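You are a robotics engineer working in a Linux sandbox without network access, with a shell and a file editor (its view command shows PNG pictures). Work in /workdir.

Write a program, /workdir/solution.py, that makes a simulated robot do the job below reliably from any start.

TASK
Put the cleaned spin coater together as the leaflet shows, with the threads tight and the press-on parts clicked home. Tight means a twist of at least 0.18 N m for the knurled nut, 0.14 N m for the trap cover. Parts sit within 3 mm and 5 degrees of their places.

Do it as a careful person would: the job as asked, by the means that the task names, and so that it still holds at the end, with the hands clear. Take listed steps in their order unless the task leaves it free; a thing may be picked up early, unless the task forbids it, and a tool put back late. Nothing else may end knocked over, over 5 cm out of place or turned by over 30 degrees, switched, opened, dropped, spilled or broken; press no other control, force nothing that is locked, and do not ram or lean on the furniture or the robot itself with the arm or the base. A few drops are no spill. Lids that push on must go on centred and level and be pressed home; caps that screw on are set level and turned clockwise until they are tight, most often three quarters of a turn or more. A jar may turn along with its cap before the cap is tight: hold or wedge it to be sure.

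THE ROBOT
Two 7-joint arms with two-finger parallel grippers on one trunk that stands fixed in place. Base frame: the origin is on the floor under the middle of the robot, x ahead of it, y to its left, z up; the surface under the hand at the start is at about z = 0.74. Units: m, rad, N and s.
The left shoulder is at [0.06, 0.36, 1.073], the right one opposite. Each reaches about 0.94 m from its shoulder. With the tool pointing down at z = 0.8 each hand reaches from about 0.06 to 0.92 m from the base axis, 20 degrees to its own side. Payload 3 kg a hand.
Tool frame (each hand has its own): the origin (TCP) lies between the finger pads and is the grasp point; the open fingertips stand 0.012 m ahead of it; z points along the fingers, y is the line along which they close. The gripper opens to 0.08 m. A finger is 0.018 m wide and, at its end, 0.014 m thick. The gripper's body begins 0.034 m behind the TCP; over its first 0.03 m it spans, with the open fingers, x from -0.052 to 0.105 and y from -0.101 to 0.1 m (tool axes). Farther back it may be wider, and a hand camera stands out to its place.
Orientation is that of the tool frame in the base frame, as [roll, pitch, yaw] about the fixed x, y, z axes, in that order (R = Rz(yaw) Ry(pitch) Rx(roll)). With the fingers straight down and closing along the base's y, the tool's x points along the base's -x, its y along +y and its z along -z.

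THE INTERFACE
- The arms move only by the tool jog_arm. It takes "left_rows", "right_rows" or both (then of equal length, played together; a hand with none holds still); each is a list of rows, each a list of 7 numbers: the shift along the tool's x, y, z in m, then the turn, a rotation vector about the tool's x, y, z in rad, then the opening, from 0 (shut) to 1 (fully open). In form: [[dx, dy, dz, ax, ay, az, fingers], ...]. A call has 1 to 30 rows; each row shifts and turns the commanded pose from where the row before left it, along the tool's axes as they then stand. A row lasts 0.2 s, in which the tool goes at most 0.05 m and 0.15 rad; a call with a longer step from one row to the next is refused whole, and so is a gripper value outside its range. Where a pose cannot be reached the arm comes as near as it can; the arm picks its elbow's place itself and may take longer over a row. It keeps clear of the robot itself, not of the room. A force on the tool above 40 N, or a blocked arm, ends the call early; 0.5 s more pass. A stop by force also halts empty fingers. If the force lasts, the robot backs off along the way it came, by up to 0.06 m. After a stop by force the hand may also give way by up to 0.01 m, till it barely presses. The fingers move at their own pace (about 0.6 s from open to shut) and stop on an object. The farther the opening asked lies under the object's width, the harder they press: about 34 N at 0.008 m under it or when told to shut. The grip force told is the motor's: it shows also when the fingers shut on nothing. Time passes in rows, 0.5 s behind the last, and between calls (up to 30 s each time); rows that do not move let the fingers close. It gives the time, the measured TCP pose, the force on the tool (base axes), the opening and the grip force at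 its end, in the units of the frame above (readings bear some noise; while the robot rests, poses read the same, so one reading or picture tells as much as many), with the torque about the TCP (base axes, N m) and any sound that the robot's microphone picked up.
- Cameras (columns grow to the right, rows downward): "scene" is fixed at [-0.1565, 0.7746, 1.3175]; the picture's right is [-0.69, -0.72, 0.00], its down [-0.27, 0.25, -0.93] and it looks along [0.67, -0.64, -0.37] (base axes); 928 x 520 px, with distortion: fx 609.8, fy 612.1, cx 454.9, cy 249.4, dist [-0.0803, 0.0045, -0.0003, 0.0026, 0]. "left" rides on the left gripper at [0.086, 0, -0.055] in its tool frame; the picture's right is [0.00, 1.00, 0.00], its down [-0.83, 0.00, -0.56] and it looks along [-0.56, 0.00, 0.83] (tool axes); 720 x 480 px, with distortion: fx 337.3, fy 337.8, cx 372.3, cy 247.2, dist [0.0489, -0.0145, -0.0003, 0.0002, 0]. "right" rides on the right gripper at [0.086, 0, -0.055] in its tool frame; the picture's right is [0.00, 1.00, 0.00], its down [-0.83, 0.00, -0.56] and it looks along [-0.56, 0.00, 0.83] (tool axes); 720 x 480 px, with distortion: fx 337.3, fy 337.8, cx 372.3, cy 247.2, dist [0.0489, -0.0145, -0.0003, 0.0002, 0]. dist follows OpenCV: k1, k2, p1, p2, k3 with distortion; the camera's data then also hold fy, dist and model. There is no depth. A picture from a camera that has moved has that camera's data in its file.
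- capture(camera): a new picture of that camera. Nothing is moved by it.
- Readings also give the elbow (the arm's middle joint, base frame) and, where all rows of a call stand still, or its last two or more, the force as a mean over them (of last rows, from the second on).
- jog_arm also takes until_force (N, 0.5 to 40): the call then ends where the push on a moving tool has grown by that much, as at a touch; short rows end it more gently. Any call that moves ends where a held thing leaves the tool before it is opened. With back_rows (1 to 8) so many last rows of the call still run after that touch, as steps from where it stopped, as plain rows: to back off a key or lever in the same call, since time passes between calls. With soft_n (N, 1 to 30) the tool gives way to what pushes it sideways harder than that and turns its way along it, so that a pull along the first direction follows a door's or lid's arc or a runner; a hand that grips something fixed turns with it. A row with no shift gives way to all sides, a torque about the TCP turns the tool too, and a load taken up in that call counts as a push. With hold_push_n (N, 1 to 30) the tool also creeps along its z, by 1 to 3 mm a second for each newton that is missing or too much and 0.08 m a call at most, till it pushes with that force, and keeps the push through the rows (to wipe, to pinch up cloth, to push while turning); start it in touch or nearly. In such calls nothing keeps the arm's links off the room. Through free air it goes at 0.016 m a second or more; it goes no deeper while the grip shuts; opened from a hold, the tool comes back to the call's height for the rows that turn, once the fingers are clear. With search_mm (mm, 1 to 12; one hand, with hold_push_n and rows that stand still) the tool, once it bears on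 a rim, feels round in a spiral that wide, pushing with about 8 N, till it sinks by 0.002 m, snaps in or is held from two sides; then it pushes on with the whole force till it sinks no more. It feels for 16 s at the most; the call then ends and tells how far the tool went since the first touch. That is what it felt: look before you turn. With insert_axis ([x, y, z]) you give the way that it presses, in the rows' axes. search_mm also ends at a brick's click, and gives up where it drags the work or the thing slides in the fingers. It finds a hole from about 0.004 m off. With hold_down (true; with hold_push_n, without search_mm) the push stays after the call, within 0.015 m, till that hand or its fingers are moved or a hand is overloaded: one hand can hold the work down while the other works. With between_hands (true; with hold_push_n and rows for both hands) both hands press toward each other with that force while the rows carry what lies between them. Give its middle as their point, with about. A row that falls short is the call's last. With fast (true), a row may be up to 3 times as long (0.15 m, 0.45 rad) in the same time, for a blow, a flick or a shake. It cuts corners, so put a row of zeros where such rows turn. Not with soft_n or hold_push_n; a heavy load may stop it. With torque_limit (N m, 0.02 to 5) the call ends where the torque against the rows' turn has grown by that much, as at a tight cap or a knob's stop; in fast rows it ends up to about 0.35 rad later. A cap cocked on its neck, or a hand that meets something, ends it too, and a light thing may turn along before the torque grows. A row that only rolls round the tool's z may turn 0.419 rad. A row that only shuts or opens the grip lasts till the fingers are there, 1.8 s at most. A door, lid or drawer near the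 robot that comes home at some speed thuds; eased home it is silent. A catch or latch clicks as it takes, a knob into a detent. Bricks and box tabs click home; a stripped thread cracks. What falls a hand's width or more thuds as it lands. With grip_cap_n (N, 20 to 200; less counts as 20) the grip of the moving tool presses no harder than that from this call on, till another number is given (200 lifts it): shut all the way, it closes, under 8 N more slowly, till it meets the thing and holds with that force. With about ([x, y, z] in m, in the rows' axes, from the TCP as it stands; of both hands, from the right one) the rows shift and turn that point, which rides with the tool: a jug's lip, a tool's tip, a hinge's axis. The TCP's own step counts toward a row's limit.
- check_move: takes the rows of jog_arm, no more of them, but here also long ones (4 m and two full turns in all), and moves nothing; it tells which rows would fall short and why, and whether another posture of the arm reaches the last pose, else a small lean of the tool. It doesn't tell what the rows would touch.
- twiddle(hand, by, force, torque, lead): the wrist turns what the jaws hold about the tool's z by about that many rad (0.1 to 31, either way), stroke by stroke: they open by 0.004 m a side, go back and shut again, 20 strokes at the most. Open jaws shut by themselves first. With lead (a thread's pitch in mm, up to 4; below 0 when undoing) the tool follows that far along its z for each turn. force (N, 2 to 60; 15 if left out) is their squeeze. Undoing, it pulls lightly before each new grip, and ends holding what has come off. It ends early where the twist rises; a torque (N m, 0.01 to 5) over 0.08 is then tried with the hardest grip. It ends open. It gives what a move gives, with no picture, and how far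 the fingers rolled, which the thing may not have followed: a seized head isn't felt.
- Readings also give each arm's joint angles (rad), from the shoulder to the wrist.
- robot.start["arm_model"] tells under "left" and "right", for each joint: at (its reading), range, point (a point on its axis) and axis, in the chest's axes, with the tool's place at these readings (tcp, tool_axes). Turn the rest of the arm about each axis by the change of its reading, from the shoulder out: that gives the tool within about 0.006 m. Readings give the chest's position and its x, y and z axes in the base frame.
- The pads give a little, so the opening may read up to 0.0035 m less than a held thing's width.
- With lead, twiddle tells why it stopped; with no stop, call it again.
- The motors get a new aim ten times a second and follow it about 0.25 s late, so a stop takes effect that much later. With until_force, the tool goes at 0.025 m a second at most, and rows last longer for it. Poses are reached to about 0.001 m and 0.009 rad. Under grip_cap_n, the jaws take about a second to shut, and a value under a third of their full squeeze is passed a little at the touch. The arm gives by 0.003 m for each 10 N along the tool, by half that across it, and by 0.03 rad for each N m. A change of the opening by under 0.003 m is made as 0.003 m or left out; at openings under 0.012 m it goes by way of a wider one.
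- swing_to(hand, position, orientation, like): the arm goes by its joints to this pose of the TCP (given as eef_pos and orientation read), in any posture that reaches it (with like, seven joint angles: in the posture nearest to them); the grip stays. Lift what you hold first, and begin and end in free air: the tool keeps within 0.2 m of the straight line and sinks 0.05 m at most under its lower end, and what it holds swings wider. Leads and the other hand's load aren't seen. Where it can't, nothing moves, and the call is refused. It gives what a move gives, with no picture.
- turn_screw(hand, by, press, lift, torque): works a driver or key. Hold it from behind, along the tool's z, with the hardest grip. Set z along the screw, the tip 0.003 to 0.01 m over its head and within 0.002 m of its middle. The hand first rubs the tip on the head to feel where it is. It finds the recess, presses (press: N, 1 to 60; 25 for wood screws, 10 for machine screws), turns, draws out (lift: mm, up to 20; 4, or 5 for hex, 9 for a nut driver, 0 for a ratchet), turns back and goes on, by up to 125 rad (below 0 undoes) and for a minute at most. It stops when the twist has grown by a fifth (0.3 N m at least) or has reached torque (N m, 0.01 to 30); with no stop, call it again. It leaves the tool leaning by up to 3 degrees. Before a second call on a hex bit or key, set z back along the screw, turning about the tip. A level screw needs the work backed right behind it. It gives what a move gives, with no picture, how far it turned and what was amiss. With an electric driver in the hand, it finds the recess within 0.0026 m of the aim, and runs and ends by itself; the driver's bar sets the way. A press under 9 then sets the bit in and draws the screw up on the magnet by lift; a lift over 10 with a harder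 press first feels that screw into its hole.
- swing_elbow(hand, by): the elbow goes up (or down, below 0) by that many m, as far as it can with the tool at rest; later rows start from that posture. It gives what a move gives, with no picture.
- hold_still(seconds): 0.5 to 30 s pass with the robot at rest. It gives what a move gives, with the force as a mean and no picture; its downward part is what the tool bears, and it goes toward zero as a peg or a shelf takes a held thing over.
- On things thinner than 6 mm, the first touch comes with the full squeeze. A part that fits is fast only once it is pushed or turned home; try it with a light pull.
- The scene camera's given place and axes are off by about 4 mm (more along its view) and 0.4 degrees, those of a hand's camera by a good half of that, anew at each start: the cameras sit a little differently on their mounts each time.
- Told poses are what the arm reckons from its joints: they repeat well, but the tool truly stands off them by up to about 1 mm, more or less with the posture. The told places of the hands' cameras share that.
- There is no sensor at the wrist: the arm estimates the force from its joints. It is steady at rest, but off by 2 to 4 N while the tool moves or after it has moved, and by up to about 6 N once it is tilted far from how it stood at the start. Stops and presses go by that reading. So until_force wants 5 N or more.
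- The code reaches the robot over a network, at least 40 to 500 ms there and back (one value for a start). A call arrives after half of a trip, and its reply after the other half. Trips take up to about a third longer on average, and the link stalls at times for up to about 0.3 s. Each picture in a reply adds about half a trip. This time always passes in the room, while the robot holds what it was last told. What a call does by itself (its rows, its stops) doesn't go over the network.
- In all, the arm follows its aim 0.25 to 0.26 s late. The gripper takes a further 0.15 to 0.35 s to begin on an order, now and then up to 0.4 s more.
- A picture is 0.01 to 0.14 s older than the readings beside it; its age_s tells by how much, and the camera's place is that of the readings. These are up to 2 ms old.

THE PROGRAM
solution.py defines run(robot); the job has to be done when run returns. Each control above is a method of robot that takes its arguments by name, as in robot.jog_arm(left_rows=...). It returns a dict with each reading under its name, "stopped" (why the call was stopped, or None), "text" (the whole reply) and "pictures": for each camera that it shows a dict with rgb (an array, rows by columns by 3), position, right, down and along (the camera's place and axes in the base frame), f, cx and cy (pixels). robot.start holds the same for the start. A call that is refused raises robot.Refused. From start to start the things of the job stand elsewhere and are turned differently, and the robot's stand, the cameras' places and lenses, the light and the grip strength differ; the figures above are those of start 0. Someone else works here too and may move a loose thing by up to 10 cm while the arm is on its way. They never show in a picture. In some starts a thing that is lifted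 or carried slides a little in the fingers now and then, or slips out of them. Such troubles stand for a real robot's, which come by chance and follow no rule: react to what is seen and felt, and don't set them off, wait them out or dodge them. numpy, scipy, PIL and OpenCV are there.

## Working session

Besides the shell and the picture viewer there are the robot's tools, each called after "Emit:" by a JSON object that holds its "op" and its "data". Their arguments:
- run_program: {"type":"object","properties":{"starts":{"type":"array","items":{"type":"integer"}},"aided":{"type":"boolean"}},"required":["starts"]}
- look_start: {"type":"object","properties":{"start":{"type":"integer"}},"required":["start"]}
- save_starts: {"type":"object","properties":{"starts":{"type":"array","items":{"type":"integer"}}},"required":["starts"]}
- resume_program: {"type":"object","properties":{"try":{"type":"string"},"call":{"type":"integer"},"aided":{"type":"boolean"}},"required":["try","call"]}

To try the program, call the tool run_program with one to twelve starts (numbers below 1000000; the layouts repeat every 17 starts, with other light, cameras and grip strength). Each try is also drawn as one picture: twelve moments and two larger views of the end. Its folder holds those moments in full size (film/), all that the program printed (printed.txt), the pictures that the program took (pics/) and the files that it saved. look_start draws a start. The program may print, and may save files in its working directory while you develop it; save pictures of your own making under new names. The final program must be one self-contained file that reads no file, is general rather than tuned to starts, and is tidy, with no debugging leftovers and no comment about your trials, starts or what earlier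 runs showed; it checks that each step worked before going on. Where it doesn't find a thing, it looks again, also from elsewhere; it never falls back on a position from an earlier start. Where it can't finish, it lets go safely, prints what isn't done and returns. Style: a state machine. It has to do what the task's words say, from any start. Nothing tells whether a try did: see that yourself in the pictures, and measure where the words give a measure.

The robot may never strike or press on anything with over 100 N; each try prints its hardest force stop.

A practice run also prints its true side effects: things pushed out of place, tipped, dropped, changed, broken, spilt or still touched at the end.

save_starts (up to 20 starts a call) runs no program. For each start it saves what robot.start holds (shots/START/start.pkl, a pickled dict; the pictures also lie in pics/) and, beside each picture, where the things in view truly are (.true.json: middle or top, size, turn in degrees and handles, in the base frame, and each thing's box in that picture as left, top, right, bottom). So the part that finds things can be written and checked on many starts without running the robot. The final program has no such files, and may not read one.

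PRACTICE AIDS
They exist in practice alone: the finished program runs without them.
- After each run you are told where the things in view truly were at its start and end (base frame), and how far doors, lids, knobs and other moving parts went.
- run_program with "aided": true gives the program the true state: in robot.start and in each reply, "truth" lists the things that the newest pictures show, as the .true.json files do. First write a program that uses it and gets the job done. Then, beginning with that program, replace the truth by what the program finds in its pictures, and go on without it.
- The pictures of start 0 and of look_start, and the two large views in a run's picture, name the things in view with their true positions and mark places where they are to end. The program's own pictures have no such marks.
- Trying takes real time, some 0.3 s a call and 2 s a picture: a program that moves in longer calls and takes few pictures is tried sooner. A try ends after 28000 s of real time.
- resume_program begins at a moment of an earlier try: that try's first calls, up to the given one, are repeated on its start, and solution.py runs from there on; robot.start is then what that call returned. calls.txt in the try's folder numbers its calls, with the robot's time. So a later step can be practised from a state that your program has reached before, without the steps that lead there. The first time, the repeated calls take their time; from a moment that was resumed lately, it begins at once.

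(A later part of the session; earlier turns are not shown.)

```bash
cd /workdir; cat src/a_geometry.py src/b_solids.py src/c_catalogue.py
```

```text
import itertools
from dataclasses import dataclass, field

import cv2
import numpy as np
from scipy import fft
from scipy.spatial.transform import Rotation

MM = 1e-3
UP = np.array([0.0, 0.0, 1.0])


# --------------------------------------------------------------------------------------
# Frames
# --------------------------------------------------------------------------------------

def turn(vector):
    """Rotation matrix of a rotation vector."""
    return cv2.Rodrigues(np.asarray(vector, float))[0]


def turn_vector(matrix):
    return Rotation.from_matrix(matrix).as_rotvec()


def frame(position=(0, 0, 0), rotation=None):
    pose = np.eye(4)
    pose[:3, 3] = position
    if rotation is not None:
        pose[:3, :3] = rotation
    return pose


def upright(x, y, z, yaw=0.0):
    return frame((x, y, z), turn(yaw * UP))


def shifted(pose, shift):
    return frame(pose[:3, 3] + shift, pose[:3, :3])


def inverse(pose):
    return frame(-pose[:3, 3] @ pose[:3, :3], pose[:3, :3].T)


def carry(pose, points):
    """Points given in the frame `pose`, expressed in its parent frame."""
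    return np.asarray(points) @ pose[:3, :3].T + pose[:3, 3]


def unit(vectors):
    return vectors / np.maximum(np.linalg.norm(vectors, axis=-1, keepdims=True), 1e-12)


def wrap(angle):
    return (angle + np.pi) % (2 * np.pi) - np.pi


def heading(pose):
    return np.arctan2(pose[1, 0], pose[0, 0])


def angle_between(a, b):
    return np.arctan2(np.linalg.norm(np.cross(a, b)), np.dot(a, b))


def turn_onto(a, b):
    """The smallest rotation that takes direction a to direction b."""
    return turn(unit(np.cross(a, b)) * angle_between(a, b))




# --------------------------------------------------------------------------------------
# Solids. They are described in mm and answer in m.
# --------------------------------------------------------------------------------------

def circle(radius, centre):
    """Points and tangents along a level circle."""
    angles = np.linspace(0, 2 * np.pi, int(np.clip(radius / MM * 4, 16, 96)), endpoint=False)
    ring = np.c_[np.cos(angles), np.sin(angles), np.zeros_like(angles)]
    return centre + radius * ring, np.cross(UP, ring)


def segment(start, end):
    """Points and tangents along a straight edge."""
    count = int(np.clip(np.linalg.norm(end - start) / (1.6 * MM), 2, 50))
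    along = (np.arange(count)[:, None] + 0.5) / count
    return start + along * (end - start), np.tile(unit(end - start), (count, 1))


def joined(curves):
    return tuple(np.vstack([np.zeros((0, 3))] + [curve[i] for curve in curves]) for i in (0, 1))


class Turned:
    """A body of revolution about z.

    `section` lists the corners (radius, height) of its cut, counter-clockwise, `rims`
    the circles (radius, height) that show as edges, and `marks` those seen only from near.
    """

    CELL = 0.2 * MM
    MARGIN = 3 * MM
    NEAR = 0.22

    def __init__(self, section, rims=(), marks=(), at=(0, 0)):
        self.section = np.array(section, float) * MM
        self.origin = np.array([*at, 0]) * MM
        self.rims, self.marks = (joined([circle(r * MM, self.origin + h * MM * UP) for r, h in circles])
                                 for circles in (rims, marks))
        self.skin = joined([circle(r, self.origin + h * UP) for r, h in self.section])[0][::3]
        (_, low), (radius, high) = self.section.min(0), self.section.max(0)
        self.centre = self.origin + (low + high) / 2 * UP
        self.reach = np.hypot(radius, (high - low) / 2)
        self.corner = np.array([0, low - self.MARGIN])
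        size = (np.array([radius, high]) + self.MARGIN - self.corner) / self.CELL
        inside = np.zeros(size[::-1].astype(int) + 1, np.uint8)
        cv2.fillPoly(inside, [np.rint((self.section - self.corner) / self.CELL).astype(int)], 1)
        self.table = self.CELL * (cv2.distanceTransform(1 - inside, cv2.DIST_L2, 0)
                                  - cv2.distanceTransform(inside, cv2.DIST_L2, 0))

    def distance(self, points):
        offset = points - self.origin
        cell = (np.c_[np.hypot(offset[:, 0], offset[:, 1]), offset[:, 2]] - self.corner) / self.CELL
        near = np.clip(cell, 0, np.array(self.table.shape[::-1]) - 1)
        column, row = np.rint(near).astype(int).T
        return self.table[row, column] + np.linalg.norm(cell - near, axis=1) * self.CELL

    def edges(self, eye):
        """The rims, and the outline of the outer walls as seen from `eye`."""
        curves = [self.rims] + [self.marks] * bool(np.linalg.norm(eye - self.centre) < self.NEAR)
        x, y, z = eye - self.origin
        for low, high in zip(self.section, np.roll(self.section, -1, 0)):
            spread, rise = high - low
            cosine = (low[0] * rise + spread * (z - low[1])) / max(rise * np.hypot(x, y), 1e-9)
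            if rise > 3 * MM and abs(cosine) < 0.9:
                for angle in np.arctan2(y, x) + np.array([-1, 1]) * np.arccos(cosine):
                    ends = [(r * np.cos(angle), r * np.sin(angle), h) for r, h in (low, high)]
                    curves.append(segment(*(self.origin + ends)))
        return joined(curves)


class Block:
    """A box between two corners, with holes drawn on its top: (x, radius, is square)."""

    def __init__(self, low, high, holes=(), lean=0.0):
        low, high = np.array(low) * MM, np.array(high) * MM
        self.axes = turn((0, lean, 0))
        self.half = (high - low) / 2
        self.centre = self.axes @ (low + high) / 2
        self.reach = np.linalg.norm(self.half)
        corners = np.array(list(itertools.product(*zip(low, high))))
        curves = [segment(a, b) for a, b in itertools.combinations(corners, 2)
                  if np.count_nonzero(a != b) == 1]
        for x, radius, square in holes:
            middle = np.array([x * MM, 0, high[2]])
            ends = middle + radius * MM * np.array([(1, 1, 0), (-1, 1, 0), (-1, -1, 0), (1, -1, 0)])
            curves += (list(map(segment, ends, np.roll(ends, 1, 0))) if square
                       else [circle(radius * MM, middle)])
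        self.rims = tuple(part @ self.axes.T for part in joined(curves))
        self.skin = self.rims[0][::3]

    def distance(self, points):
        beyond = np.abs((points - self.centre) @ self.axes) - self.half
        return np.linalg.norm(np.maximum(beyond, 0), axis=1) + np.minimum(beyond.max(1), 0)

    def edges(self, eye):
        return self.rims


@dataclass
class Body:
    """Some solids at a pose."""

    solids: list
    pose: np.ndarray

    @property
    def centre(self):
        return carry(self.pose, max(self.solids, key=lambda solid: solid.reach).centre)

    @property
    def skin(self):
        """Points on its edges, to stand for it in tests of room."""
        return carry(self.pose, np.vstack([solid.skin for solid in self.solids]))

    def moved(self, motion):
        return Body(self.solids, motion @ self.pose)

    def edges(self, eye):
        """Points and tangents along its edges, hidden ones included."""
        points, tangents = joined([solid.edges(carry(inverse(self.pose), eye)) for solid in self.solids])
        return carry(self.pose, points), tangents @ self.pose[:3, :3].T

    def hides(self, points, eye):
        """For each point, whether the body stands between it and the eye."""
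        points, eye = carry(inverse(self.pose), points), carry(inverse(self.pose), eye)
        rays, lengths = unit(eye - points), np.linalg.norm(eye - points, axis=1)
        hidden = np.zeros(len(points), bool)
        for solid in self.solids:
            nearest = ((solid.centre - points) * rays).sum(1)
            chord = solid.reach ** 2 + nearest ** 2 - ((solid.centre - points) ** 2).sum(1)
            chord = np.sqrt(np.maximum(chord, 0))
            travelled = np.maximum(nearest - chord, 0.8 * MM)
            limit = np.minimum(nearest + chord, lengths)
            for step in range(30):
                live = np.flatnonzero((travelled < limit) & ~hidden)
                if not live.size:
                    break
                gap = solid.distance(points[live] + rays[live] * travelled[live, None])
                hidden[live] = gap < -0.3 * MM
                travelled[live] += np.maximum(gap, (0.6 + 0.1 * step) * MM)
        return hidden


def clearance(points, bodies, enough=0.03):
    """The least distance from the points to the bodies, counted up to `enough`."""
    least = enough
    for body in bodies:
        local = carry(inverse(body.pose), points)
        for solid in body.solids:
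            near = ((local - solid.centre) ** 2).sum(1) < (solid.reach + enough) ** 2
            if near.any():
                least = min(least, solid.distance(local[near]).min())
    return least


# --------------------------------------------------------------------------------------
# The coater's parts and the things around them. Lengths are in mm, heights from the foot.
# --------------------------------------------------------------------------------------

def drum(radius, top, foot=0, bore=0, chamfer=0, rims=(), **more):
    """A cylinder or tube, with the rims that it has anyway and some more."""
    section = [(bore, foot), (radius, foot), (radius, top - chamfer), (radius - chamfer, top), (bore, top)]
    own = {(radius, foot), (radius, top - chamfer), (radius - chamfer, top), (bore, top)}
    return Turned(section, [rim for rim in sorted(own) + list(rims) if rim[0] > 0], **more)


def chuck(radius, grooves):
    marks = [(middle + side, 22.2) for middle in grooves for side in (-0.5, 0.5)]
    return [drum(radius, 22, 15, marks=marks), drum(9.4, 15)]


TABLE = 0.74
DECK = 63
SPINDLE, POST, KNOB_SHAFT = (-58, 0), (47, 0), (110, -66)
JAR_RING, TRAP, SMALL_PEG, MEDIUM_PEG = (110, -12), (110, 58), (47, -60), (47, 62)

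HOUSING = [Block((-139, -89, 6), (139, 89, DECK - 0.5))]
FIXTURES = [
    drum(18, 83, DECK, at=SPINDLE, chamfer=2), drum(5.9, 95, 83, at=SPINDLE),
    drum(4, 108, 95, at=SPINDLE, chamfer=1), drum(12.9, 113, DECK, at=POST),
    Block((42, -5, 113), (52, 5, 187)), drum(4, 203.5, 187, at=POST, chamfer=1),
    drum(24, 75, DECK, bore=21, rims=[(21, DECK)], at=JAR_RING),
    drum(14.4, 71.3, DECK, at=TRAP),
    drum(2.9, 85.6, 72, at=TRAP, chamfer=0.8), drum(7, 65, DECK, at=KNOB_SHAFT),
    drum(2.9, 77, 65, at=KNOB_SHAFT, chamfer=0.8),
    drum(4, 75, DECK, at=SMALL_PEG, chamfer=1), drum(4, 75, DECK, at=MEDIUM_PEG, chamfer=1)]

LEAFLET = [Block((0, -210, 0), (1, 210, 312), lean=np.radians(29))]
LEAFLET_FOOT = [Block((0, -210, 0), (1, 210, 1))]
BESIDE_LEAFLET = [Block((0, low, 0), (1, low + 100, 1)) for low in (-320, 220)]
STAND = [Block((-54, -24, 0), (54, 24, 27))]
LINER_BOX = [Block((-90, -54.5, 0), (90, 54.5, 60))]


@dataclass(eq=False)
class Part:
    """A part, where it belongs and how it is handled."""

    name: str
    solids: list
    tint: tuple           # how much lighter and redder than the table it looks
    place: tuple          # in the base's frame
    mouth: float          # height of its foot over the table as it meets what takes it
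    seat: float           # the same when it is home
    grips: tuple          # heights over its foot at which the fingers may take it
    width: float          # between the fingers
    host: str = None      # the part that takes it, if not the base
    rests: float = None   # height of its foot before it is pressed or screwed home
    wall: tuple = None    # radius, height and thickness of a wall that may be pinched
    clicks: bool = False
    pitch: float = 0.0
    tight: float = 0.0    # N m
    offsets: tuple = ()   # places along a bar at which it may be taken

    def __post_init__(self):
        self.rests = self.rests or self.seat
        self.home = frame(np.array([*self.place, self.seat]) * MM)

    @property
    def radius(self):
        return np.linalg.norm(Body(self.solids, np.eye(4)).skin[:, :2], axis=1).max()


PARTS = {part.name: part for part in [
    Part("catch bowl",
         [drum(65, 42, bore=62.2, rims=[(62, 4)]), Turned([(21, 0), (63, 0), (63, 4), (21, 4)]),
          drum(21.8, 18, 4, bore=18.5)],
         (0.34, 0.05), SPINDLE, 83, 62, (19,), 43.6, wall=(63.6, 40, 2.8)),
    Part("spindle guard", [drum(26, 12, bore=6.5, chamfer=2)],
         (0.75, -0.15), SPINDLE, 87, 75.3, (14,), 52),
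    Part("large chuck", chuck(25, (7.5, 14.9, 21.2)),
         (-0.6, 0.04), SPINDLE, 108, 95.6, (22,), 50, rests=97.3, clicks=True),
    Part("fragment adapter", [drum(28.8, 10, bore=2.5, marks=[(4.3, 10.7), (5.9, 10.7)])],
         (0.6, -0.07), SPINDLE, 118, 114.5, (13.5,), 57.6, host="large chuck"),
    Part("splash ring",
         [Turned([(58, 0), (61.5, 0), (61.5, 7), (67, 7), (67, 10), (62, 10), (45.5, 26), (45.5, 39),
                  (42, 39), (42, 23), (58, 7)], [(67, 7), (67, 10), (45.5, 26), (45.5, 39), (42, 38.5)])],
         (0.1, 0.02), SPINDLE, 104, 97.8, (), 0, host="catch bowl", wall=(43.75, 39.5, 3.5)),
    Part("lid",
         [drum(46.9, 9.5, 6, bore=8), Turned([(38, 0), (41.5, 0), (41.5, 6), (38, 6)]),
          drum(15, 26.5, 10, bore=8)],
         (-0.84, 0.1), SPINDLE, 137, 131, (24,), 30, host="splash ring"),
    Part("speed knob", [drum(11.7, 17.6)],
         (-0.43, 0.94), KNOB_SHAFT, 77, 64.5, (16, 20), 23.4, rests=65.8, clicks=True),
    Part("waste jar",
         [Turned([(0, 0), (19, 0), (20, 1), (20, 34), (14, 40), (14, 50), (0, 50)],
                 [(19.3, 0), (20, 15.3), (20, 29), (20, 34), (14, 50)])],
         (-0.47, 0.5), JAR_RING, 75, 62.8, (32, 36), 40),
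    Part("bronze element", [drum(9, 24, bore=3.4)],
         (-0.7, 0.35), TRAP, 86, 71, (20, 25), 18),
    Part("vent cap", [drum(18, 12), drum(3, 18, 12)],
         (0.7, -0.1), JAR_RING, 113, 104.5, (13.5,), 36, host="waste jar", rests=105.7, clicks=True),
    Part("trap cover", [drum(18.5, 42)],
         (0.55, -0.09), TRAP, 72, 63, (38,), 37, rests=67.7, pitch=1.5, tight=0.14),
    Part("small chuck", [drum(7.5, 22, marks=[(r, 22.2) for r in (1.7, 2.7, 4, 5, 5.9)])],
         (-0.6, 0.02), SMALL_PEG, 75, 63, (21, 26), 15),
    Part("medium chuck", chuck(16, (4.8, 9.55, 13.55)),
         (-0.3, 0.0), MEDIUM_PEG, 75, 63, (22, 26), 32),
    Part("post sleeve", [drum(12.5, 58, bore=7.8)],
         (-0.4, -0.02), POST, 187, 113, (60,), 25),
    Part("dispense arm", [Block((-119, -14, 0), (14, 14, 16), [(0, 5.3, True), (-105, 4.3, False)])],
         (-1.4, 0.13), POST, 187, 171, (14,), 28, offsets=(-24, -8, -44, -64, -84, -104)),
    Part("knurled nut", [drum(13.3, 16, 7.5, bore=4), drum(9, 7.5, bore=4)],
         (0.4, 0.03), POST, 203.5, 187, (14,), 26.6, rests=194.7, pitch=1.25, tight=0.18),
    Part("syringe filter", [drum(3.7, 27), drum(15.1, 34, 27), drum(7.1, 44, 35, bore=3.4)],
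         (0.48, 0.02), SPINDLE, 187, 161, (36,), 30, host="dispense arm"),
    Part("resist syringe",
         [Turned([(0, 0), (2.7, 0), (2.7, 8), (11, 12), (11, 73.6), (0, 73.6)],
                 [(2.7, 0), (11, 12), (11, 73.6)],
                 [(11, h + side) for h in (23.5, 33.5, 43.5, 53.5) for side in (-0.4, 0.4)])],
         (-0.46, 0.6), SPINDLE, 205, 197, (45, 58, 32), 22, host="syringe filter", rests=199, clicks=True),
    Part("syringe head", [drum(14.5, 14.7), drum(3, 22.2, 15.5)],
         (-0.55, 0.08), SPINDLE, 271, 263, (13.5,), 29, host="resist syringe", rests=269, clicks=True)]}
```

```bash
cd /workdir; cat src/d_arm.py src/g_planner.py
```

```text
# --------------------------------------------------------------------------------------
# Arms
# --------------------------------------------------------------------------------------

FULL_OPENING = 0.08
SLACK = 0.014
DOWN = np.diag([-1.0, 1.0, -1.0])


class Setback(Exception):
    """A step did not go as planned."""


def tool_axes(yaw, tilt=0.0):
    """Fingers down. At yaw 0 the camera is toward the robot; a tilt raises the camera."""
    return turn(yaw * UP) @ turn((0, tilt, 0)) @ DOWN


def lean_and_yaw(axes):
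    """Splits the tool's axes into a lean from straight down and a roll about the fingers."""
    lean = turn_onto(-UP, axes[:, 2])
    return turn_vector(lean), heading(lean.T @ axes @ DOWN)


def slab(xs, ys, zs, spacing=6):
    sides = [np.linspace(low, high, int(abs(high - low) / spacing) + 2 if high != low else 1)
             for low, high in (xs, ys, zs)]
    return np.stack(np.meshgrid(*sides), -1).reshape(-1, 3) * MM


PALM = np.vstack([
    slab((-20, 20), (-102, 102), (-34, -34)), slab((-22, 22), (-102, 102), (-70, -70), 11),
    slab((-52, -30), (-15, 15), (-40, -40)), slab((78, 107), (-13, 13), (-44, -44)),
    slab((20, 107), (-10, 10), (-68, -68)), slab((-22, 22), (-102, 102), (-105, -105), 11),
    *(circle(r * MM, z * MM * UP)[0] for r, z in ((32, -95), (44, -110), (44, -125), (70, -135),
                                                  (90, -140), (90, -200)))])


FINGERTIPS = slab((-9, 9), (0, 0), (12, 12), 18)


def hand_points(opening):
    """Points on the hand's surface in the tool frame."""
    half = opening / 2 / MM
    finger = np.vstack([slab((-wide, wide), (half, half + thick), (z, z), 4) for z, wide, thick
                        in ((12, 9, 14), (2, 9, 16), (-10, 10, 20), (-22, 10, 27))])
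    return np.vstack([PALM, finger, finger * (1, -1, 1)])


class Linkage:
    """An arm's joints, to tell beforehand which poses it reaches."""

    MARGINS = (0.2, 0.15, 0.2, 0.1, 0.2, 0.12, 0.25)

    def __init__(self, model, chest):
        self.rest = np.array(model["at"])
        self.low, self.high = np.array(model["range"]).T + np.outer((1, -1), self.MARGINS)
        self.pivots = carry(chest, model["point"])
        self.axes = unit(np.array(model["axis"]) @ chest[:3, :3].T)
        self.tool = chest @ frame(model["tcp"], np.transpose(model["tool_axes"]))

    def forward(self, joints):
        """Tool position and axes, and the joints' pivots and axes, for rows of angles."""
        spin, shift = np.tile(np.eye(3), (len(joints), 1, 1)), np.zeros((len(joints), 3))
        pivots, axes = [], []
        for pivot, axis, angle in zip(self.pivots, self.axes, (joints - self.rest).T):
            pivots.append(spin @ pivot + shift)
            axes.append(spin @ axis)
            spin = spin @ Rotation.from_rotvec(angle[:, None] * axis).as_matrix()
            shift = pivots[-1] - spin @ pivot
        return (spin @ self.tool[:3, 3] + shift, spin @ self.tool[:3, :3],
                np.stack(pivots, 1), np.stack(axes, 1))

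    def solve(self, poses, seeds):
        """Joint angles near the seeds, and whether they reach the poses well inside the stops."""
        joints = np.clip(seeds, self.low, self.high)
        for _ in range(40):
            position, spin, pivots, axes = self.forward(joints)
            error = np.c_[poses[:, :3, 3] - position,
                          0.3 * turn_vector(poses[:, :3, :3] @ spin.transpose(0, 2, 1))]
            slope = np.concatenate([np.cross(axes, position[:, None] - pivots), 0.3 * axes], 2)
            normal = slope.transpose(0, 2, 1) @ slope + 4e-4 * np.eye(6)
            step = (slope @ np.linalg.solve(normal, error[..., None]))[..., 0]
            step /= np.maximum(1, np.abs(step).max(1, keepdims=True) / 0.3)
            joints = np.clip(joints + step, self.low, self.high)
        return joints, np.linalg.norm(error, axis=1) < 0.5 * MM


class Arm:
    """One arm with its gripper."""

    STEP, TURN = 0.045, 0.14

    def __init__(self, robot, hand):
        self.robot, self.hand = robot, hand
        self.side = 1 if hand == "left" else -1
        self.reading = robot.start
        chest = frame(robot.start["chest position"], np.transpose(robot.start["chest axes"]))
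        self.linkage = Linkage(robot.start["arm_model"][hand], chest)
        self.asked = FULL_OPENING
        self.mount = np.eye(4)
        self.heard = ""

    def told(self, name):
        return np.array(self.reading[f"{self.hand}_{name}"], float)

    @property
    def pose(self):
        axes = Rotation.from_euler("xyz", self.told("orientation")).as_matrix()
        return frame(self.told("eef_pos"), axes)

    @property
    def opening(self):
        return float(self.told("opening"))

    def postures(self, poses, seeds=None):
        """Elbow-up joint angles for the poses, and whether each is in reach."""
        if seeds is None:
            seeds = []
            for pose in poses:
                x, y, _ = pose[:3, 3] - self.linkage.pivots[0]
                bearing = self.side * np.arctan2(y, x)
                roll = self.side * lean_and_yaw(pose[:3, :3])[1] - bearing
                seeds.append((-bearing, 0.3, 0, 1.9, 0, 1.3, wrap(roll + np.pi / 4) - np.pi / 4))
        return self.linkage.solve(np.array(poses), np.array(seeds))

    def route(self, goal, posture, height):
        """Tool poses up to `height`, by the joints' own way over the goal, and down to it."""
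        ends = [shifted(pose, max(height - pose[2, 3], 0) * UP) for pose in (self.pose, goal)]
        (first, last), _ = self.postures(ends, [self.told("joint angles"), posture])
        joints = np.linspace(first, last, int(np.abs(last - first).max() / 0.11) + 2)
        positions, axes, _, _ = self.linkage.forward(joints)
        positions[:, 2] = np.maximum(positions[:, 2], min(positions[0, 2], positions[-1, 2]))
        return [*map(frame, positions, axes), goal], joints

    def rows(self, poses, step):
        rows, here = [], self.pose
        for goal in poses:
            change = inverse(here) @ goal
            shift, spin = change[:3, 3], turn_vector(change[:3, :3])
            count = int(max(np.linalg.norm(shift) / step, np.linalg.norm(spin) / self.TURN)) + 1
            rows += [[*(shift @ turn(spin * i / count) / count), *(spin / count)] for i in range(count)]
            here = goal
        return rows

    def play(self, rows, **options):
        """Runs the rows; tells why they were stopped, if they were."""
        rows = [[*map(float, row), self.asked / FULL_OPENING] for row in rows]
        for first in range(0, len(rows), 30):
            self.reading = self.robot.jog_arm(**{f"{self.hand}_rows": rows[first:first + 30]}, **options)
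            self.heard += self.reading.get("heard") or ""
            if self.reading["stopped"]:
                break
        return self.reading["stopped"]

    def move(self, *poses, step=STEP):
        """Goes through free air."""
        stopped = self.play(self.rows(poses, step) + [np.zeros(6)])
        if stopped:
            raise Setback(stopped)

    def feel(self, shift, force=8.0, step=5 * MM):
        """Shifts the tool slowly; tells whether it met something on the way."""
        return bool(self.play(self.rows([shifted(self.pose, shift)], step), until_force=force))

    def set_opening(self, width):
        self.asked = float(np.clip(width, 0, FULL_OPENING))
        self.play([np.zeros(6)])

    def look(self):
        self.reading = {**self.reading, **self.robot.capture(camera=self.hand)}
        return View(self.reading["pictures"][self.hand], self)


# --------------------------------------------------------------------------------------
# What is known of the table, and how to move among it
# --------------------------------------------------------------------------------------

AMPLE, SCANT = 9 * MM, 1.5 * MM
HIGH = 1.08
STANDOFF = 0.065
OVER_MOUTH = 0.055
FOREARM = 0.07
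SPINS = [upright(0, 0, 0, angle) for angle in np.radians(np.arange(0, 360, 15))]
OTHER_HAND = [Block((-110, -110, -12), (110, 110, 400))]


def back(pose, distance):
    """The tool's pose drawn back along its fingers."""
    return pose @ frame((0, 0, -distance))


@dataclass
class Bench:
    """Where everything stands. The poses of mounted parts are kept in the base's frame."""

    base: Body = None
    surroundings: list = field(default_factory=list)
    loose: dict = field(default_factory=dict)
    mounted: dict = field(default_factory=dict)

    def on_base(self, name):
        return Body(PARTS[name].solids, self.base.pose @ self.mounted[name])

    def assembly(self):
        return [self.base, *map(self.on_base, self.mounted)]

    def obstacles(self, but=None):
        return [*self.assembly(), *self.surroundings,
                *(body for name, body in self.loose.items() if name != but)]

    def goal(self, part):
        """The part's pose when it is home."""
        if part.host is None:
            return self.base.pose @ part.home
        return self.on_base(part.host).pose @ inverse(PARTS[part.host].home) @ part.home


@dataclass
class Way:
    """A few tool poses to pass, the first being the one that matters, and the room left there."""

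    merit: float
    room: float
    poses: np.ndarray
    posture: np.ndarray


@dataclass
class Plan:
    merit: float
    arm: Arm
    pick: Way
    width: float
    goal: np.ndarray


def spread(poses, points):
    """The points as carried by each of the poses."""
    return np.vstack([carry(pose, points) for pose in poses])


def forearm_room(arm, joints, bodies):
    pivots = arm.linkage.forward(np.atleast_2d(joints))[2]
    points = np.linspace(pivots[:, 3], pivots[:, 5], 8).reshape(-1, 3)
    return clearance(np.vstack([points, pivots[:, 6]]), bodies, FOREARM + 0.03) - FOREARM


def best_way(arm, ways, room_of, bodies):
    """Of some ways the one that is in easy reach all along and leaves most room."""
    ways = np.array(ways)
    joints, reached = arm.postures(ways[:, 0])
    ease = np.minimum(joints - arm.linkage.low, arm.linkage.high - joints).min(1)
    for poses in ways.transpose(1, 0, 2, 3)[1:]:
        if reached.any():
            joints[reached], still = arm.postures(poses[reached], joints[reached])
            reached[reached] = still
    costs = (2 * np.clip(1 - ease / 0.3, 0, 1) + 0.2 * np.abs(joints[:, 6] + 0.4) + np.abs(joints[:, 4])) * MM
    best = None
    for index in sorted(np.flatnonzero(reached), key=costs.__getitem__):
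        if best and best.merit >= AMPLE - costs[index]:
            break
        room = min(room_of(ways[index]), forearm_room(arm, joints[index], bodies), AMPLE)
        if room > SCANT and (not best or room - costs[index] > best.merit):
            best = Way(room - costs[index], room, ways[index], joints[index])
    return best


class Planner:
    """Chooses hands, grasps and ways."""

    def __init__(self, bench, arms):
        self.bench, self.arms = bench, arms

    def around(self, arm, but=None):
        """What this arm has to keep clear of, the other hand being parked."""
        parked = Body(OTHER_HAND, frame(park_pose(-arm.side)[:3, 3]))
        return [*self.bench.obstacles(but), parked]

    @staticmethod
    def holds(part, body):
        """Ways to hold the part, easiest first: a cost, the tool in the part's frame, the width."""
        leans = (0, 15, -15, 25, 35, 45)
        if lies(body):
            grips = [(rank, (0, 0, grip), side * 90 + lean, 0, 0, part.width)
                     for rank, grip in enumerate(part.grips) for side in (-1, 1) for lean in leans]
        else:
            grips = [(rank + order / 2, (x, 0, grip), lean, yaw, 0, part.width)
                     for rank, grip in enumerate(part.grips) for order, x in enumerate(part.offsets or (0,))
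                     for yaw in (0, np.pi)[:1 + bool(part.offsets)] for lean in leans]
            if part.wall:
                radius, grip, thickness = part.wall
                grips += [(3 * bool(part.grips), (0, 0, grip), lean, 0, side * radius, thickness)
                          for side in (-1, 1) for lean in leans]
        holds = [((rank + abs((lean + 45) % 90 - 45) / 10) * MM,
                  frame(np.array(point) * MM, tool_axes(yaw, np.radians(lean))) @ frame((0, aside * MM, 0)),
                  width * MM) for rank, point, lean, yaw, aside, width in grips]
        return sorted(holds, key=lambda hold: hold[0])

    def picking(self, arm, part, body, tools, width):
        """The best of some tool poses to take the body with."""
        bodies, hand = self.around(arm, part.name), hand_points(width + SLACK)

        def room_of(way):
            steps = [back(way[0], distance) for distance in (0, 0.02, 0.04, STANDOFF)]
            return min(clearance(spread([*steps, *way[1:]], hand), bodies, AMPLE),
                       clearance(carry(way[0], PALM), [body], AMPLE) + AMPLE / 2,
                       carry(way[0], PALM)[:, 2].min() - TABLE)

        ways = [(tool, shifted(tool, 0.06 * UP), back(tool, STANDOFF)) for tool in tools]
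        return best_way(arm, ways, room_of, bodies)

    def placing(self, arm, part, hold, width, goal):
        """The best way to bring the part, which lies at `hold` in the tool, to the goal.

        Its poses: home, drawn back from there, over the goal, and where the goal is in view.
        """
        bodies, hand = self.around(arm, part.name), hand_points(width + SLACK / 2)
        load = Body(part.solids, hold).skin
        rise = (part.mouth - part.seat) * MM + OVER_MOUTH

        def room_of(way):
            home, _, over, view = way
            steps = [shifted(home, height * UP) for height in (0, 0.015, 0.035, 0.06)]
            aloft = [shifted(over, share * (view - over)[:3, 3]) for share in (0, 0.5, 1)]
            return min(clearance(spread([*steps, way[1], *aloft], hand), bodies, AMPLE),
                       clearance(spread(aloft, load), bodies, AMPLE + 0.005) - 0.005)

        ways = []
        for spin in SPINS[:1] if part.offsets else SPINS:
            home = goal @ spin @ inverse(hold)
            over = shifted(home, rise * UP)
            aside = min(np.abs(load[:, 0]).max(), 0.06) * max(-home[2, 2], 0)
            behind = 0.04 * np.hypot(*home[:2, 2])
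            ways.append((home, back(home, 0.045), over, over @ frame((-aside, 0, -behind))))
        return best_way(arm, ways, room_of, bodies)

    def plan(self, part, goal, active):
        """The best hand and grasp to bring the loose part to the goal, if there is any."""
        body, best = self.bench.loose[part.name], None
        if lies(body):
            along = body.pose[:3, 2]
            body = Body(body.solids, frame(body.pose[:3, 3], np.transpose(
                [unit(np.cross(np.cross(along, UP), along)), unit(np.cross(along, UP)), along])))
            spins = SPINS[::len(SPINS) // 2]
        else:
            spins = SPINS[:1] if part.offsets else SPINS
        for cost, tool, width in self.holds(part, body):
            if best and best.merit >= AMPLE - cost - 1.5 * MM:
                break
            pairs = [(spin, body.pose @ spin @ tool) for spin in spins]
            pairs = [(spin, pose) for spin, pose in pairs if pose[2, 2] < -0.6]
            floor = min(body.skin[:, 2].min(), TABLE + 0.01) + 1.5 * MM
            lift = max(floor - carry(pairs[0][1], FINGERTIPS)[:, 2].min(), 0) * UP
            tools = [shifted(pose, lift) for _, pose in pairs]
            hold = inverse(tools[0]) @ body.pose @ pairs[0][0]
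            for arm in self.arms:
                pick = self.picking(arm, part, body, tools, width)
                place = pick and self.placing(arm, part, hold, width, goal)
                if place:
                    merit = pick.merit + place.merit - AMPLE - cost - 0.5 * MM * (arm is not active)
                    if not best or merit > best.merit:
                        best = Plan(merit, arm, pick, width, goal)
        return best

    def strokes(self, arm, part, goal):
        """The longest free turn of the upright tool round a threaded part: first pose, posture, angle."""
        bodies, hand = self.around(arm, part.name), hand_points(part.width * MM + SLACK)
        pace = np.radians(7.5)
        tool = goal @ frame(part.grips[0] * MM * UP, DOWN)
        (middle,), _ = arm.postures([tool])
        rolls = np.arange(arm.linkage.low[6] + 0.2, arm.linkage.high[6] - 0.2, pace)
        sense = np.sign(arm.linkage.axes[6] @ arm.linkage.tool[:3, 2])
        rolls = rolls[::int(sense)]
        tools = [tool @ upright(0, 0, 0, sense * (roll - middle[6])) for roll in rolls]
        joints, reached = arm.postures(tools, [(*middle[:6], roll) for roll in rolls])
        longest, run = [], []
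        for index, pose in enumerate(tools):
            free = reached[index] and clearance(carry(pose, hand), bodies) > 5 * MM
            run = run + [index] if free else []
            longest = max(longest, run, key=len)
        return (tools[longest[0]], joints[longest[0]], pace * (len(longest) - 1)) if longest else None

    def travel(self, arm, goal, posture=None, load=np.zeros((0, 3)), but=None):
        """Moves the arm to the goal, no higher than it takes to clear everything well."""
        if posture is None:
            (posture,), _ = arm.postures([goal])
        bodies, points = self.bench.obstacles(but) if self.bench.base else [], hand_points(arm.opening)
        points = np.vstack([points[::2], load])
        lowest = max(min(arm.pose[2, 3], goal[2, 3]), TABLE + 0.12)
        for height in np.arange(lowest if bodies else HIGH, HIGH + 0.1, 0.03):
            poses, joints = arm.route(goal, posture, height)
            if min(clearance(spread(poses[:-1], points), bodies), forearm_room(arm, joints, bodies)) > 0.025:
                break
        arm.move(*poses)


def park_pose(side):
    return frame((0.34, side * 0.58, HIGH), DOWN)
```

```bash
cd /workdir; cat src/e_vision.py src/f_finder.py
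```

```text
# --------------------------------------------------------------------------------------
# Pictures, and models held against their edges
# --------------------------------------------------------------------------------------

def sample(image, pixels):
    """The image's values at any array of pixel positions."""
    flat = np.asarray(pixels, np.float32).reshape(-1, 2)
    rows = np.pad(flat, ((0, -len(flat) % 512 + 512), (0, 0))).reshape(-1, 512, 2)
    values = cv2.remap(image, rows, None, cv2.INTER_LINEAR)
    return values.reshape(-1, *image.shape[2:])[:len(flat)].reshape(pixels.shape[:-1] + image.shape[2:])


def edge_field(image, floor):
    """Per pixel the direction of the edge as (cos, sin) of twice its angle, up to 1 long."""
    across, down = (cv2.Sobel(image, -1, *order, scale=1 / 8) for order in ((1, 0), (0, 1)))
    xx, yy, xy = (cv2.GaussianBlur(cv2.transform(a * b, np.ones((1, 3))), (0, 0), 0.6)
                  for a, b in ((across, across), (down, down), (across, down)))
    strength = np.sqrt(xx + yy) + 1e-6
    return np.dstack([yy - xx, -2 * xy]) / (strength * (strength + floor))[..., None]


def doubled(directions):
    x, y = np.moveaxis(unit(directions), -1, 0)
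    return np.stack([x * x - y * y, 2 * x * y], -1)


def finger_hulls(opening):
    """Corners of convex pieces that cover the fingers, in the tool frame."""
    half = opening / 2 / MM
    levels = [[(x, half + y, z) for x in (-wide, wide) for y in span] for z, wide, span
              in ((12.5, 9.5, (-0.3, 14.5)), (-6.5, 9.5, (-0.3, 18)), (-36, 12, (4, 40)))]
    return [np.array(low + high) * (1, side, 1) * MM
            for low, high in zip(levels, levels[1:]) for side in (-1, 1)]


class View:
    """A picture from a hand's camera, freed of distortion."""

    def __init__(self, picture, arm):
        self.arm = arm
        self.lens = np.array([[picture["f"], 0, picture["cx"]],
                              [0, picture.get("fy", picture["f"]), picture["cy"]], [0, 0, 1]])
        axes = np.transpose([picture["right"], picture["down"], picture["along"]])
        self.told = frame(picture["position"], Rotation.from_matrix(axes).as_matrix())
        self.tool = arm.pose
        rgb = np.asarray(picture["rgb"], np.float32)
        self.size = rgb.shape[1::-1]
        source, _ = cv2.initUndistortRectifyMap(self.lens, np.array(picture.get("dist", np.zeros(5))),
                                                None, self.lens, self.size, cv2.CV_32FC2)
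        self.image = cv2.GaussianBlur(cv2.remap(rgb, source, None, cv2.INTER_CUBIC), (0, 0), 0.6)
        self.grain = 3 + 2 * np.median(np.linalg.norm(np.diff(self.image, axis=1), axis=2))
        usable = ((source > 0) & (source < np.array(self.size) - 1)).all(2).astype(np.uint8)
        for hull in finger_hulls(arm.opening):
            corners = self.project(carry(self.tool, hull))
            cv2.fillConvexPoly(usable, cv2.convexHull(np.rint(corners).astype(np.int32)), 0)
        self.usable = cv2.erode(usable, np.ones((5, 5)), borderValue=0).astype(np.float32)
        self.field = edge_field(self.image, self.grain) * self.usable[..., None]

    @property
    def pose(self):
        return self.told @ self.arm.mount

    @property
    def eye(self):
        return self.pose[:3, 3]

    def pixels(self, seen):
        """Pixel positions of points given in the camera's frame."""
        return seen @ self.lens[:2].T / np.maximum(seen[..., 2:], 5 * MM)

    def project(self, points):
        return self.pixels(carry(inverse(self.pose), points))

    def shows(self, points, others=()):
        """Which of the points lie in the picture with nothing in front of them."""
        shown = sample(self.usable, self.project(points)) > 0.99
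        shown &= carry(inverse(self.pose), points)[:, 2] > 0.01
        for body in others:
            shown[shown] = ~body.hides(points[shown], self.eye)
        return shown

    def tint(self, body):
        """How much lighter and how much redder than its surroundings the body looks."""
        pixels = self.project(body.edges(self.eye)[0])
        middle = (pixels.min(0) + pixels.max(0)) / 2
        inside, around = np.zeros((2, *self.usable.shape), np.uint8)
        cv2.fillConvexPoly(inside, cv2.convexHull(np.rint(0.8 * pixels + 0.2 * middle).astype(np.int32)), 1)
        cv2.circle(around, np.rint(middle).astype(int), int(1.5 * np.abs(pixels - middle).max() + 25), 1, -1)
        own, other = (np.median(self.image[mask > 0], axis=0) + 2 for mask in (inside, around - inside))
        red, green, _ = np.log(np.maximum(own, 1) / np.maximum(other, 1))
        return green, red - green


class Sight:
    """The edges of some bodies that one view shows."""

    def __init__(self, view, bodies, others=()):
        self.view = view
        points, tangents = joined([body.edges(view.eye) for body in bodies])
        shown = view.shows(points, [*bodies, *others])
        self.points, self.tangents = points[shown], tangents[shown]

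    def trace(self, motions):
        """The edges' pixels and directions after one motion of the bodies, or each of many."""
        seen = np.swapaxes(inverse(self.view.pose) @ motions, -1, -2)
        pixels, ahead = (self.view.pixels(points @ seen[..., :3, :3] + seen[..., 3:, :3])
                         for points in (self.points, self.points + 0.1 * MM * self.tangents))
        return pixels, ahead - pixels

    def agreement(self, motions):
        """For each motion, how much the picture bears the edges out, summed over their points."""
        sums = []
        for some in np.array_split(motions, len(motions) // 300 + 1):
            pixels, directions = self.trace(some)
            aligned = (sample(self.view.field, pixels) * doubled(directions)).sum(-1)
            sums.append(np.maximum(aligned, -0.1).sum(-1))
        return np.concatenate(sums)

    def matches(self, motion, reach):
        """For each point the picture's edge nearby: its pixel, its normal and a weight."""
        pixels, directions = self.trace(motion)
        normals = unit(directions)[:, ::-1] * (1, -1)
        steps = np.arange(-reach - 0.75, reach + 0.76, 0.25)
        strip = sample(self.view.image, pixels[:, None] + steps[:, None] * normals[:, None])
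        slope = np.linalg.norm(strip[:, 4:] - strip[:, :-4], axis=2)
        before, here, after = slope[:, :-2], slope[:, 1:-1], slope[:, 2:]
        offsets = steps[3:-3] + 0.125 * (after - before) / np.maximum(2 * here - before - after, 1e-3)
        merit = here / (here + self.view.grain) * ((here >= before) & (here > after))
        best = np.arange(len(pixels)), (merit * np.exp(-0.5 * (steps[3:-3] / reach) ** 2)).argmax(1)
        found = pixels + np.clip(offsets[best], -reach, reach)[:, None] * normals
        aligned = (sample(self.view.field, found) * doubled(directions)).sum(1)
        return found, normals, np.maximum(aligned, 0) * (merit[best] > 0)


def support(sights, motion=np.eye(4)):
    """The share of the visible edges that the pictures bear out."""
    count = sum(len(sight.points) for sight in sights)
    return sum(sight.agreement(motion[None])[0] for sight in sights) / max(count, 30)


def fit(sights, motion, spreads, reaches=(2.5, 1.5, 1.25)):
    """Adjusts some values until the edges lie on those in the pictures.

    motion(values, sight) moves the sight's edges; `spreads` tells how far each value may be
    expected to lie from zero.
    """
    scaled = np.zeros(len(spreads))
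    for reach in reaches if sights else ():
        matches = [sight.matches(motion(scaled * spreads, sight), reach) for sight in sights]
        trust = np.concatenate([weight for _, _, weight in matches])

        def misses(trial):
            return np.concatenate([((sight.trace(motion(trial * spreads, sight))[0] - found) * normals).sum(1)
                                   for sight, (found, normals, _) in zip(sights, matches)])

        miss = misses(scaled)
        slope = np.transpose([(misses(scaled + 0.01 * row) - miss) / 0.01 for row in np.eye(len(scaled))])
        step = np.zeros_like(scaled)
        for _ in range(8):
            weighted = slope.T * trust / (1 + ((miss + slope @ step) / (0.4 * reach)) ** 2)
            step = -np.linalg.solve(weighted @ slope + 4 * np.eye(len(step)), weighted @ miss + 4 * scaled)
        scaled = scaled + step
    return scaled * spreads


def about(pivot, changes):
    """The motions that shift along and turn about the pivot's axes by six values each."""
    motions = np.tile(np.eye(4), (*changes.shape[:-1], 1, 1))
    motions[..., :3, :3] = Rotation.from_rotvec(changes[..., 3:]).as_matrix()
    motions[..., :3, 3] = changes[..., :3]
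    return pivot @ motions @ inverse(pivot)


def freedom(x=0.0, y=0.0, z=0.0, roll=0.0, pitch=0.0, yaw=0.0):
    """Six values for `about`, of shifts in mm and turns in degrees."""
    return np.r_[np.array([x, y, z]) * MM, np.radians([roll, pitch, yaw])]


def sights_of(views, bodies, others=()):
    return [sight for sight in (Sight(view, bodies, others) for view in views) if len(sight.points) > 5]


def settle(views, bodies, others, spreads, spans=None, pivot=None):
    """The motion that brings the bodies onto their edges in the views, and its support.

    All motions within `spans` are tried first; the best one is then refined.
    """
    pivot = frame(bodies[0].centre) if pivot is None else pivot
    sights, rough = sights_of(views, bodies, others), np.eye(4)
    if sights and spans is not None:
        pace = min(np.linalg.norm(view.eye - pivot[:3, 3]) for view in views) / 170
        lever = max(np.linalg.norm(sight.points - pivot[:3, 3], axis=1).mean() for sight in sights)
        counts = np.minimum(np.ceil(spans * np.repeat([1, lever], 3) / pace), 14).astype(int)
        grid = itertools.product(*(np.linspace(-span, span, 2 * n + 1) for span, n in zip(spans, counts)))
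        motions = about(pivot, np.array(list(grid)))
        rough = motions[sum(sight.agreement(motions) for sight in sights).argmax()]
        pivot = rough @ pivot
        sights = sights_of(views, [body.moved(rough) for body in bodies], others)
    fine = about(pivot, fit(sights, lambda change, _: about(pivot, change), spreads))
    return fine @ rough, support(sights, fine)


def calibrate(arm, views, body):
    """Finds how the arm's camera really sits from its views of a known body."""
    spreads = np.r_[freedom(3, 3, 0.1, yaw=1), freedom(2, 2, 3, 0.25, 0.25, 0.25)]
    for _ in range(2):
        pivot = frame(body.centre)
        values = fit(sights_of(views, [body]),
                     lambda trial, sight: inverse(about(sight.view.pose, trial[6:])) @ about(pivot, trial[:6]),
                     spreads, (6, 4, 2.5, 1.5, 1.25))
        arm.mount = arm.mount @ about(np.eye(4), values[6:])
        body = body.moved(about(pivot, values[:6]))
    return body, support(sights_of(views, [body]))


# --------------------------------------------------------------------------------------
# Finding things on the table
# --------------------------------------------------------------------------------------

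ROUGHLY = freedom(5, 5, yaw=3)


def level_edges(view):
    """Per pixel, weighted: the edge's direction were it level (angle doubled), redness and 1."""
    pixels = np.dstack(np.meshgrid(*map(np.arange, view.size))).astype(np.float32)
    angle = np.arctan2(view.field[..., 1], view.field[..., 0]) / 2
    normal = np.dstack([-np.sin(angle), np.cos(angle)])
    line = np.dstack([normal, -(normal * pixels).sum(2)])
    across = line @ (view.pose[:2, :3] @ view.lens.T).T
    rays = unit(np.dstack([pixels, np.ones_like(angle)]) @ (view.pose[:3, :3] @ np.linalg.inv(view.lens)).T)
    weight = view.usable * np.clip((-rays[..., 2] - 0.35) / 0.4, 0, 1)
    strength = np.linalg.norm(view.field, axis=2) * weight
    red, green, _ = np.log(np.maximum(view.image, 0) + 4).transpose(2, 0, 1)
    redness = red - green - np.median((red - green)[view.usable > 0])
    return np.dstack([-doubled(across) * strength[..., None], redness * weight, weight]).astype(np.float32)


class Sweep:
    """The edges of many views laid over one another on level planes.

    An edge shows sharply on the plane at its own height and washes out on all others.
    """

    CELL, LEVEL = 1.25 * MM, 2 * MM

    def __init__(self, views, low, high):
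        self.layers = [(view, level_edges(view)) for view in views]
        self.low = np.array(low)
        self.size = tuple(64 * int(n / 64 + 1) for n in (np.array(high) - low) / self.CELL)
        self.spectra = {}

    def plane(self, height):
        """The mean of the views' layers on the plane at this height over the table."""
        to_room = np.array([[self.CELL, 0, self.low[0]], [0, self.CELL, self.low[1]],
                            [0, 0, TABLE + height], [0, 0, 1]])
        total = sum(cv2.warpPerspective(layer, view.lens @ inverse(view.pose)[:3] @ to_room, self.size,
                                        flags=cv2.INTER_LINEAR | cv2.WARP_INVERSE_MAP)
                    for view, layer in self.layers)
        return total[..., :3] / (total[..., 3:] + 0.5)

    def spectrum(self, level, shrink):
        if (level, shrink) not in self.spectra:
            mean = cv2.resize(self.plane(level * self.LEVEL), None, None, 1 / shrink, 1 / shrink,
                              cv2.INTER_AREA)
            self.spectra[level, shrink] = fft.fft2(mean[..., 0] + 1j * mean[..., 1])
        return self.spectra[level, shrink]

    def scores(self, edges, yaw, shrink):
        """For every place of their origin, how well these level edges are borne out."""
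        points, tangents = (vectors @ turn(yaw * UP).T for vectors in edges)
        cells = np.rint(points[:, :2] / (self.CELL * shrink)).astype(int)
        levels = np.rint(points[:, 2] / self.LEVEL).astype(int)
        directions = doubled(tangents[:, :2]) @ (1, 1j) / len(points)
        total = 0
        for level in np.unique(levels):
            spectrum, here = self.spectrum(level, shrink), levels == level
            kernel = np.zeros_like(spectrum)
            np.add.at(kernel, (cells[here, 1], cells[here, 0]), directions[here])
            total = total + spectrum * fft.fft2(kernel).conj()
        return fft.ifft2(total).real

    def spot(self, solids, sweep_angle=0.0, count=8, absent=()):
        """The likeliest places of solids that stand on the table, turned within `sweep_angle`.

        The edges of the solids in `absent` count against a place.
        """
        body, eye = Body(solids, np.eye(4)), 100 * UP
        points, tangents = body.edges(eye)
        keep = (np.abs(tangents[:, 2]) < 0.3) & ~body.hides(points, eye)
        radius = np.linalg.norm(points[keep, :2], axis=1).max()
        shrink = 1 if not sweep_angle else 2 if radius < 0.125 else 4
        cell = self.CELL * shrink
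        best, best_yaw = -np.inf, 0.0
        for yaw in np.arange(0, sweep_angle + 1e-6, 1.5 * cell / radius):
            score = self.scores((points[keep], tangents[keep]), yaw, shrink)
            for solid in absent:
                score -= 0.6 * np.maximum(self.scores(solid.rims, yaw, shrink), 0)
            best, best_yaw = np.maximum(score, best), np.where(score > best, yaw, best_yaw)
        found = []
        for _ in range(count):
            row, column = np.unravel_index(best.argmax(), best.shape)
            x, y = self.low + cell * np.array([column, row]) + (cell - self.CELL) / 2
            found.append(Body(solids, upright(x, y, TABLE, best_yaw[row, column])))
            cv2.circle(best, (int(column), int(row)), int(max(radius / 3, 12 * MM) / cell), 0, -1)
        return found

    def amber_rods(self, solids):
        """Places at which the solids may lie on their side, told by a long reddish patch."""
        radius = solids[0].section[:, 0].max()
        amber = (self.plane(radius)[..., 2] > 0.3).astype(np.uint8)
        found = []
        for outline in cv2.findContours(amber, cv2.RETR_EXTERNAL, cv2.CHAIN_APPROX_NONE)[0]:
            middle, sides, angle = cv2.minAreaRect(outline)
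            if 50 * MM < max(sides) * self.CELL < 90 * MM and 14 * MM < min(sides) * self.CELL < 40 * MM:
                yaw = np.radians(angle + 90 * (sides[1] > sides[0]))
                pose = upright(*(self.low + self.CELL * np.array(middle)), TABLE + radius, yaw)
                found.append(Body(solids, pose @ frame(rotation=turn((0, np.pi / 2, 0)))
                                  @ frame(-solids[0].centre)))
        return found


def either_way(bodies):
    """The bodies, and each of them turned end for end."""
    return [turned for body in bodies
            for turned in (body, body.moved(about(frame(body.centre), freedom(yaw=180))))]


def examine(views, body, others, spans=None, most=5):
    """The body fitted to the nearest views that show it, its support, and those views."""
    views = sorted((view for view in views if view.shows(body.skin, others).mean() > 0.2),
                   key=lambda view: np.linalg.norm(view.eye - body.centre))[:most]
    motion, share = settle(views, [body], others, freedom(3, 3, yaw=0 if spans is None else 2), spans,
                           upright(*body.centre, heading(body.pose)))
    return body.moved(motion), share, views


def likeliest(views, bodies, others, least, spans=ROUGHLY, most=6):
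    """Of some guesses the one that the views bear out best, if that is well enough."""
    examined = [examine(views, body, others, spans, most) for body in bodies
                if not any(overlap(body, other) for other in others)]
    body, share, _ = max(examined, key=lambda found: found[1], default=(None, 0, []))
    return body if share > least else None


def find_base(views, sweep):
    guesses = sweep.spot(HOUSING + [solid for solid in FIXTURES if solid.reach > 15 * MM], 2 * np.pi, 3)
    return likeliest(views, [Body(HOUSING + FIXTURES, guess.pose) for guess in guesses], [], 0.3)


def find_surroundings(views, sweep, base):
    """The things on the table that are no parts of the coater."""
    sheets = [Body(LEAFLET, edge.pose @ upright(0, 0, 0, yaw)) for yaw in (0, np.pi)
              for edge in sweep.spot(LEAFLET_FOOT, np.pi, 3, BESIDE_LEAFLET)]
    found = [likeliest(views, sheets, [base], 0.55, freedom(5, 45, yaw=1), 12),
             likeliest(views, sweep.spot(STAND, np.pi, 4), [base], 0.5),
             likeliest(views, sweep.spot(LINER_BOX, np.pi), [base], 0.5)]
    return [body for body in found if body is not None]


def find_parts(views, sweep, parts, others):
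    """Gives each part the free place that suits its shape and colour best, large ones first."""
    offers = []
    for part in parts:
        if part.name == "resist syringe":
            guesses = either_way(sweep.amber_rods(part.solids))
        elif part.offsets:
            guesses = either_way(sweep.spot(part.solids, 2 * np.pi, 4))
        else:
            guesses = sweep.spot(part.solids, count=12)
        for guess in guesses:
            body, share, seen = examine(views, guess, others, ROUGHLY if part.offsets or lies(guess) else None)
            if share > 0.3:
                off = (np.median([view.tint(body) for view in seen], axis=0) - part.tint) / (0.45, 0.2)
                merit = share - min(0.1 * off @ off, 0.4)
                if merit > 0.3:
                    offers.append((merit + 0.25 * np.log(part.radius), part.name, body))
    found = {}
    for _, name, body in sorted(offers, key=lambda offer: -offer[0]):
        taken = [*others[:1], *found.values()]
        if name not in found and not any(overlap(body, other) for other in taken):
            found[name] = body
    return found


def lies(body):
    return abs(body.pose[2, 2]) < 0.5


def overlap(first, second):
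    """Whether two bodies share ground, seen from above."""
    hulls = [cv2.convexHull(body.skin[:, :2].astype(np.float32) / MM) for body in (first, second)]
    return cv2.intersectConvexConvex(*hulls)[0] > 20
```

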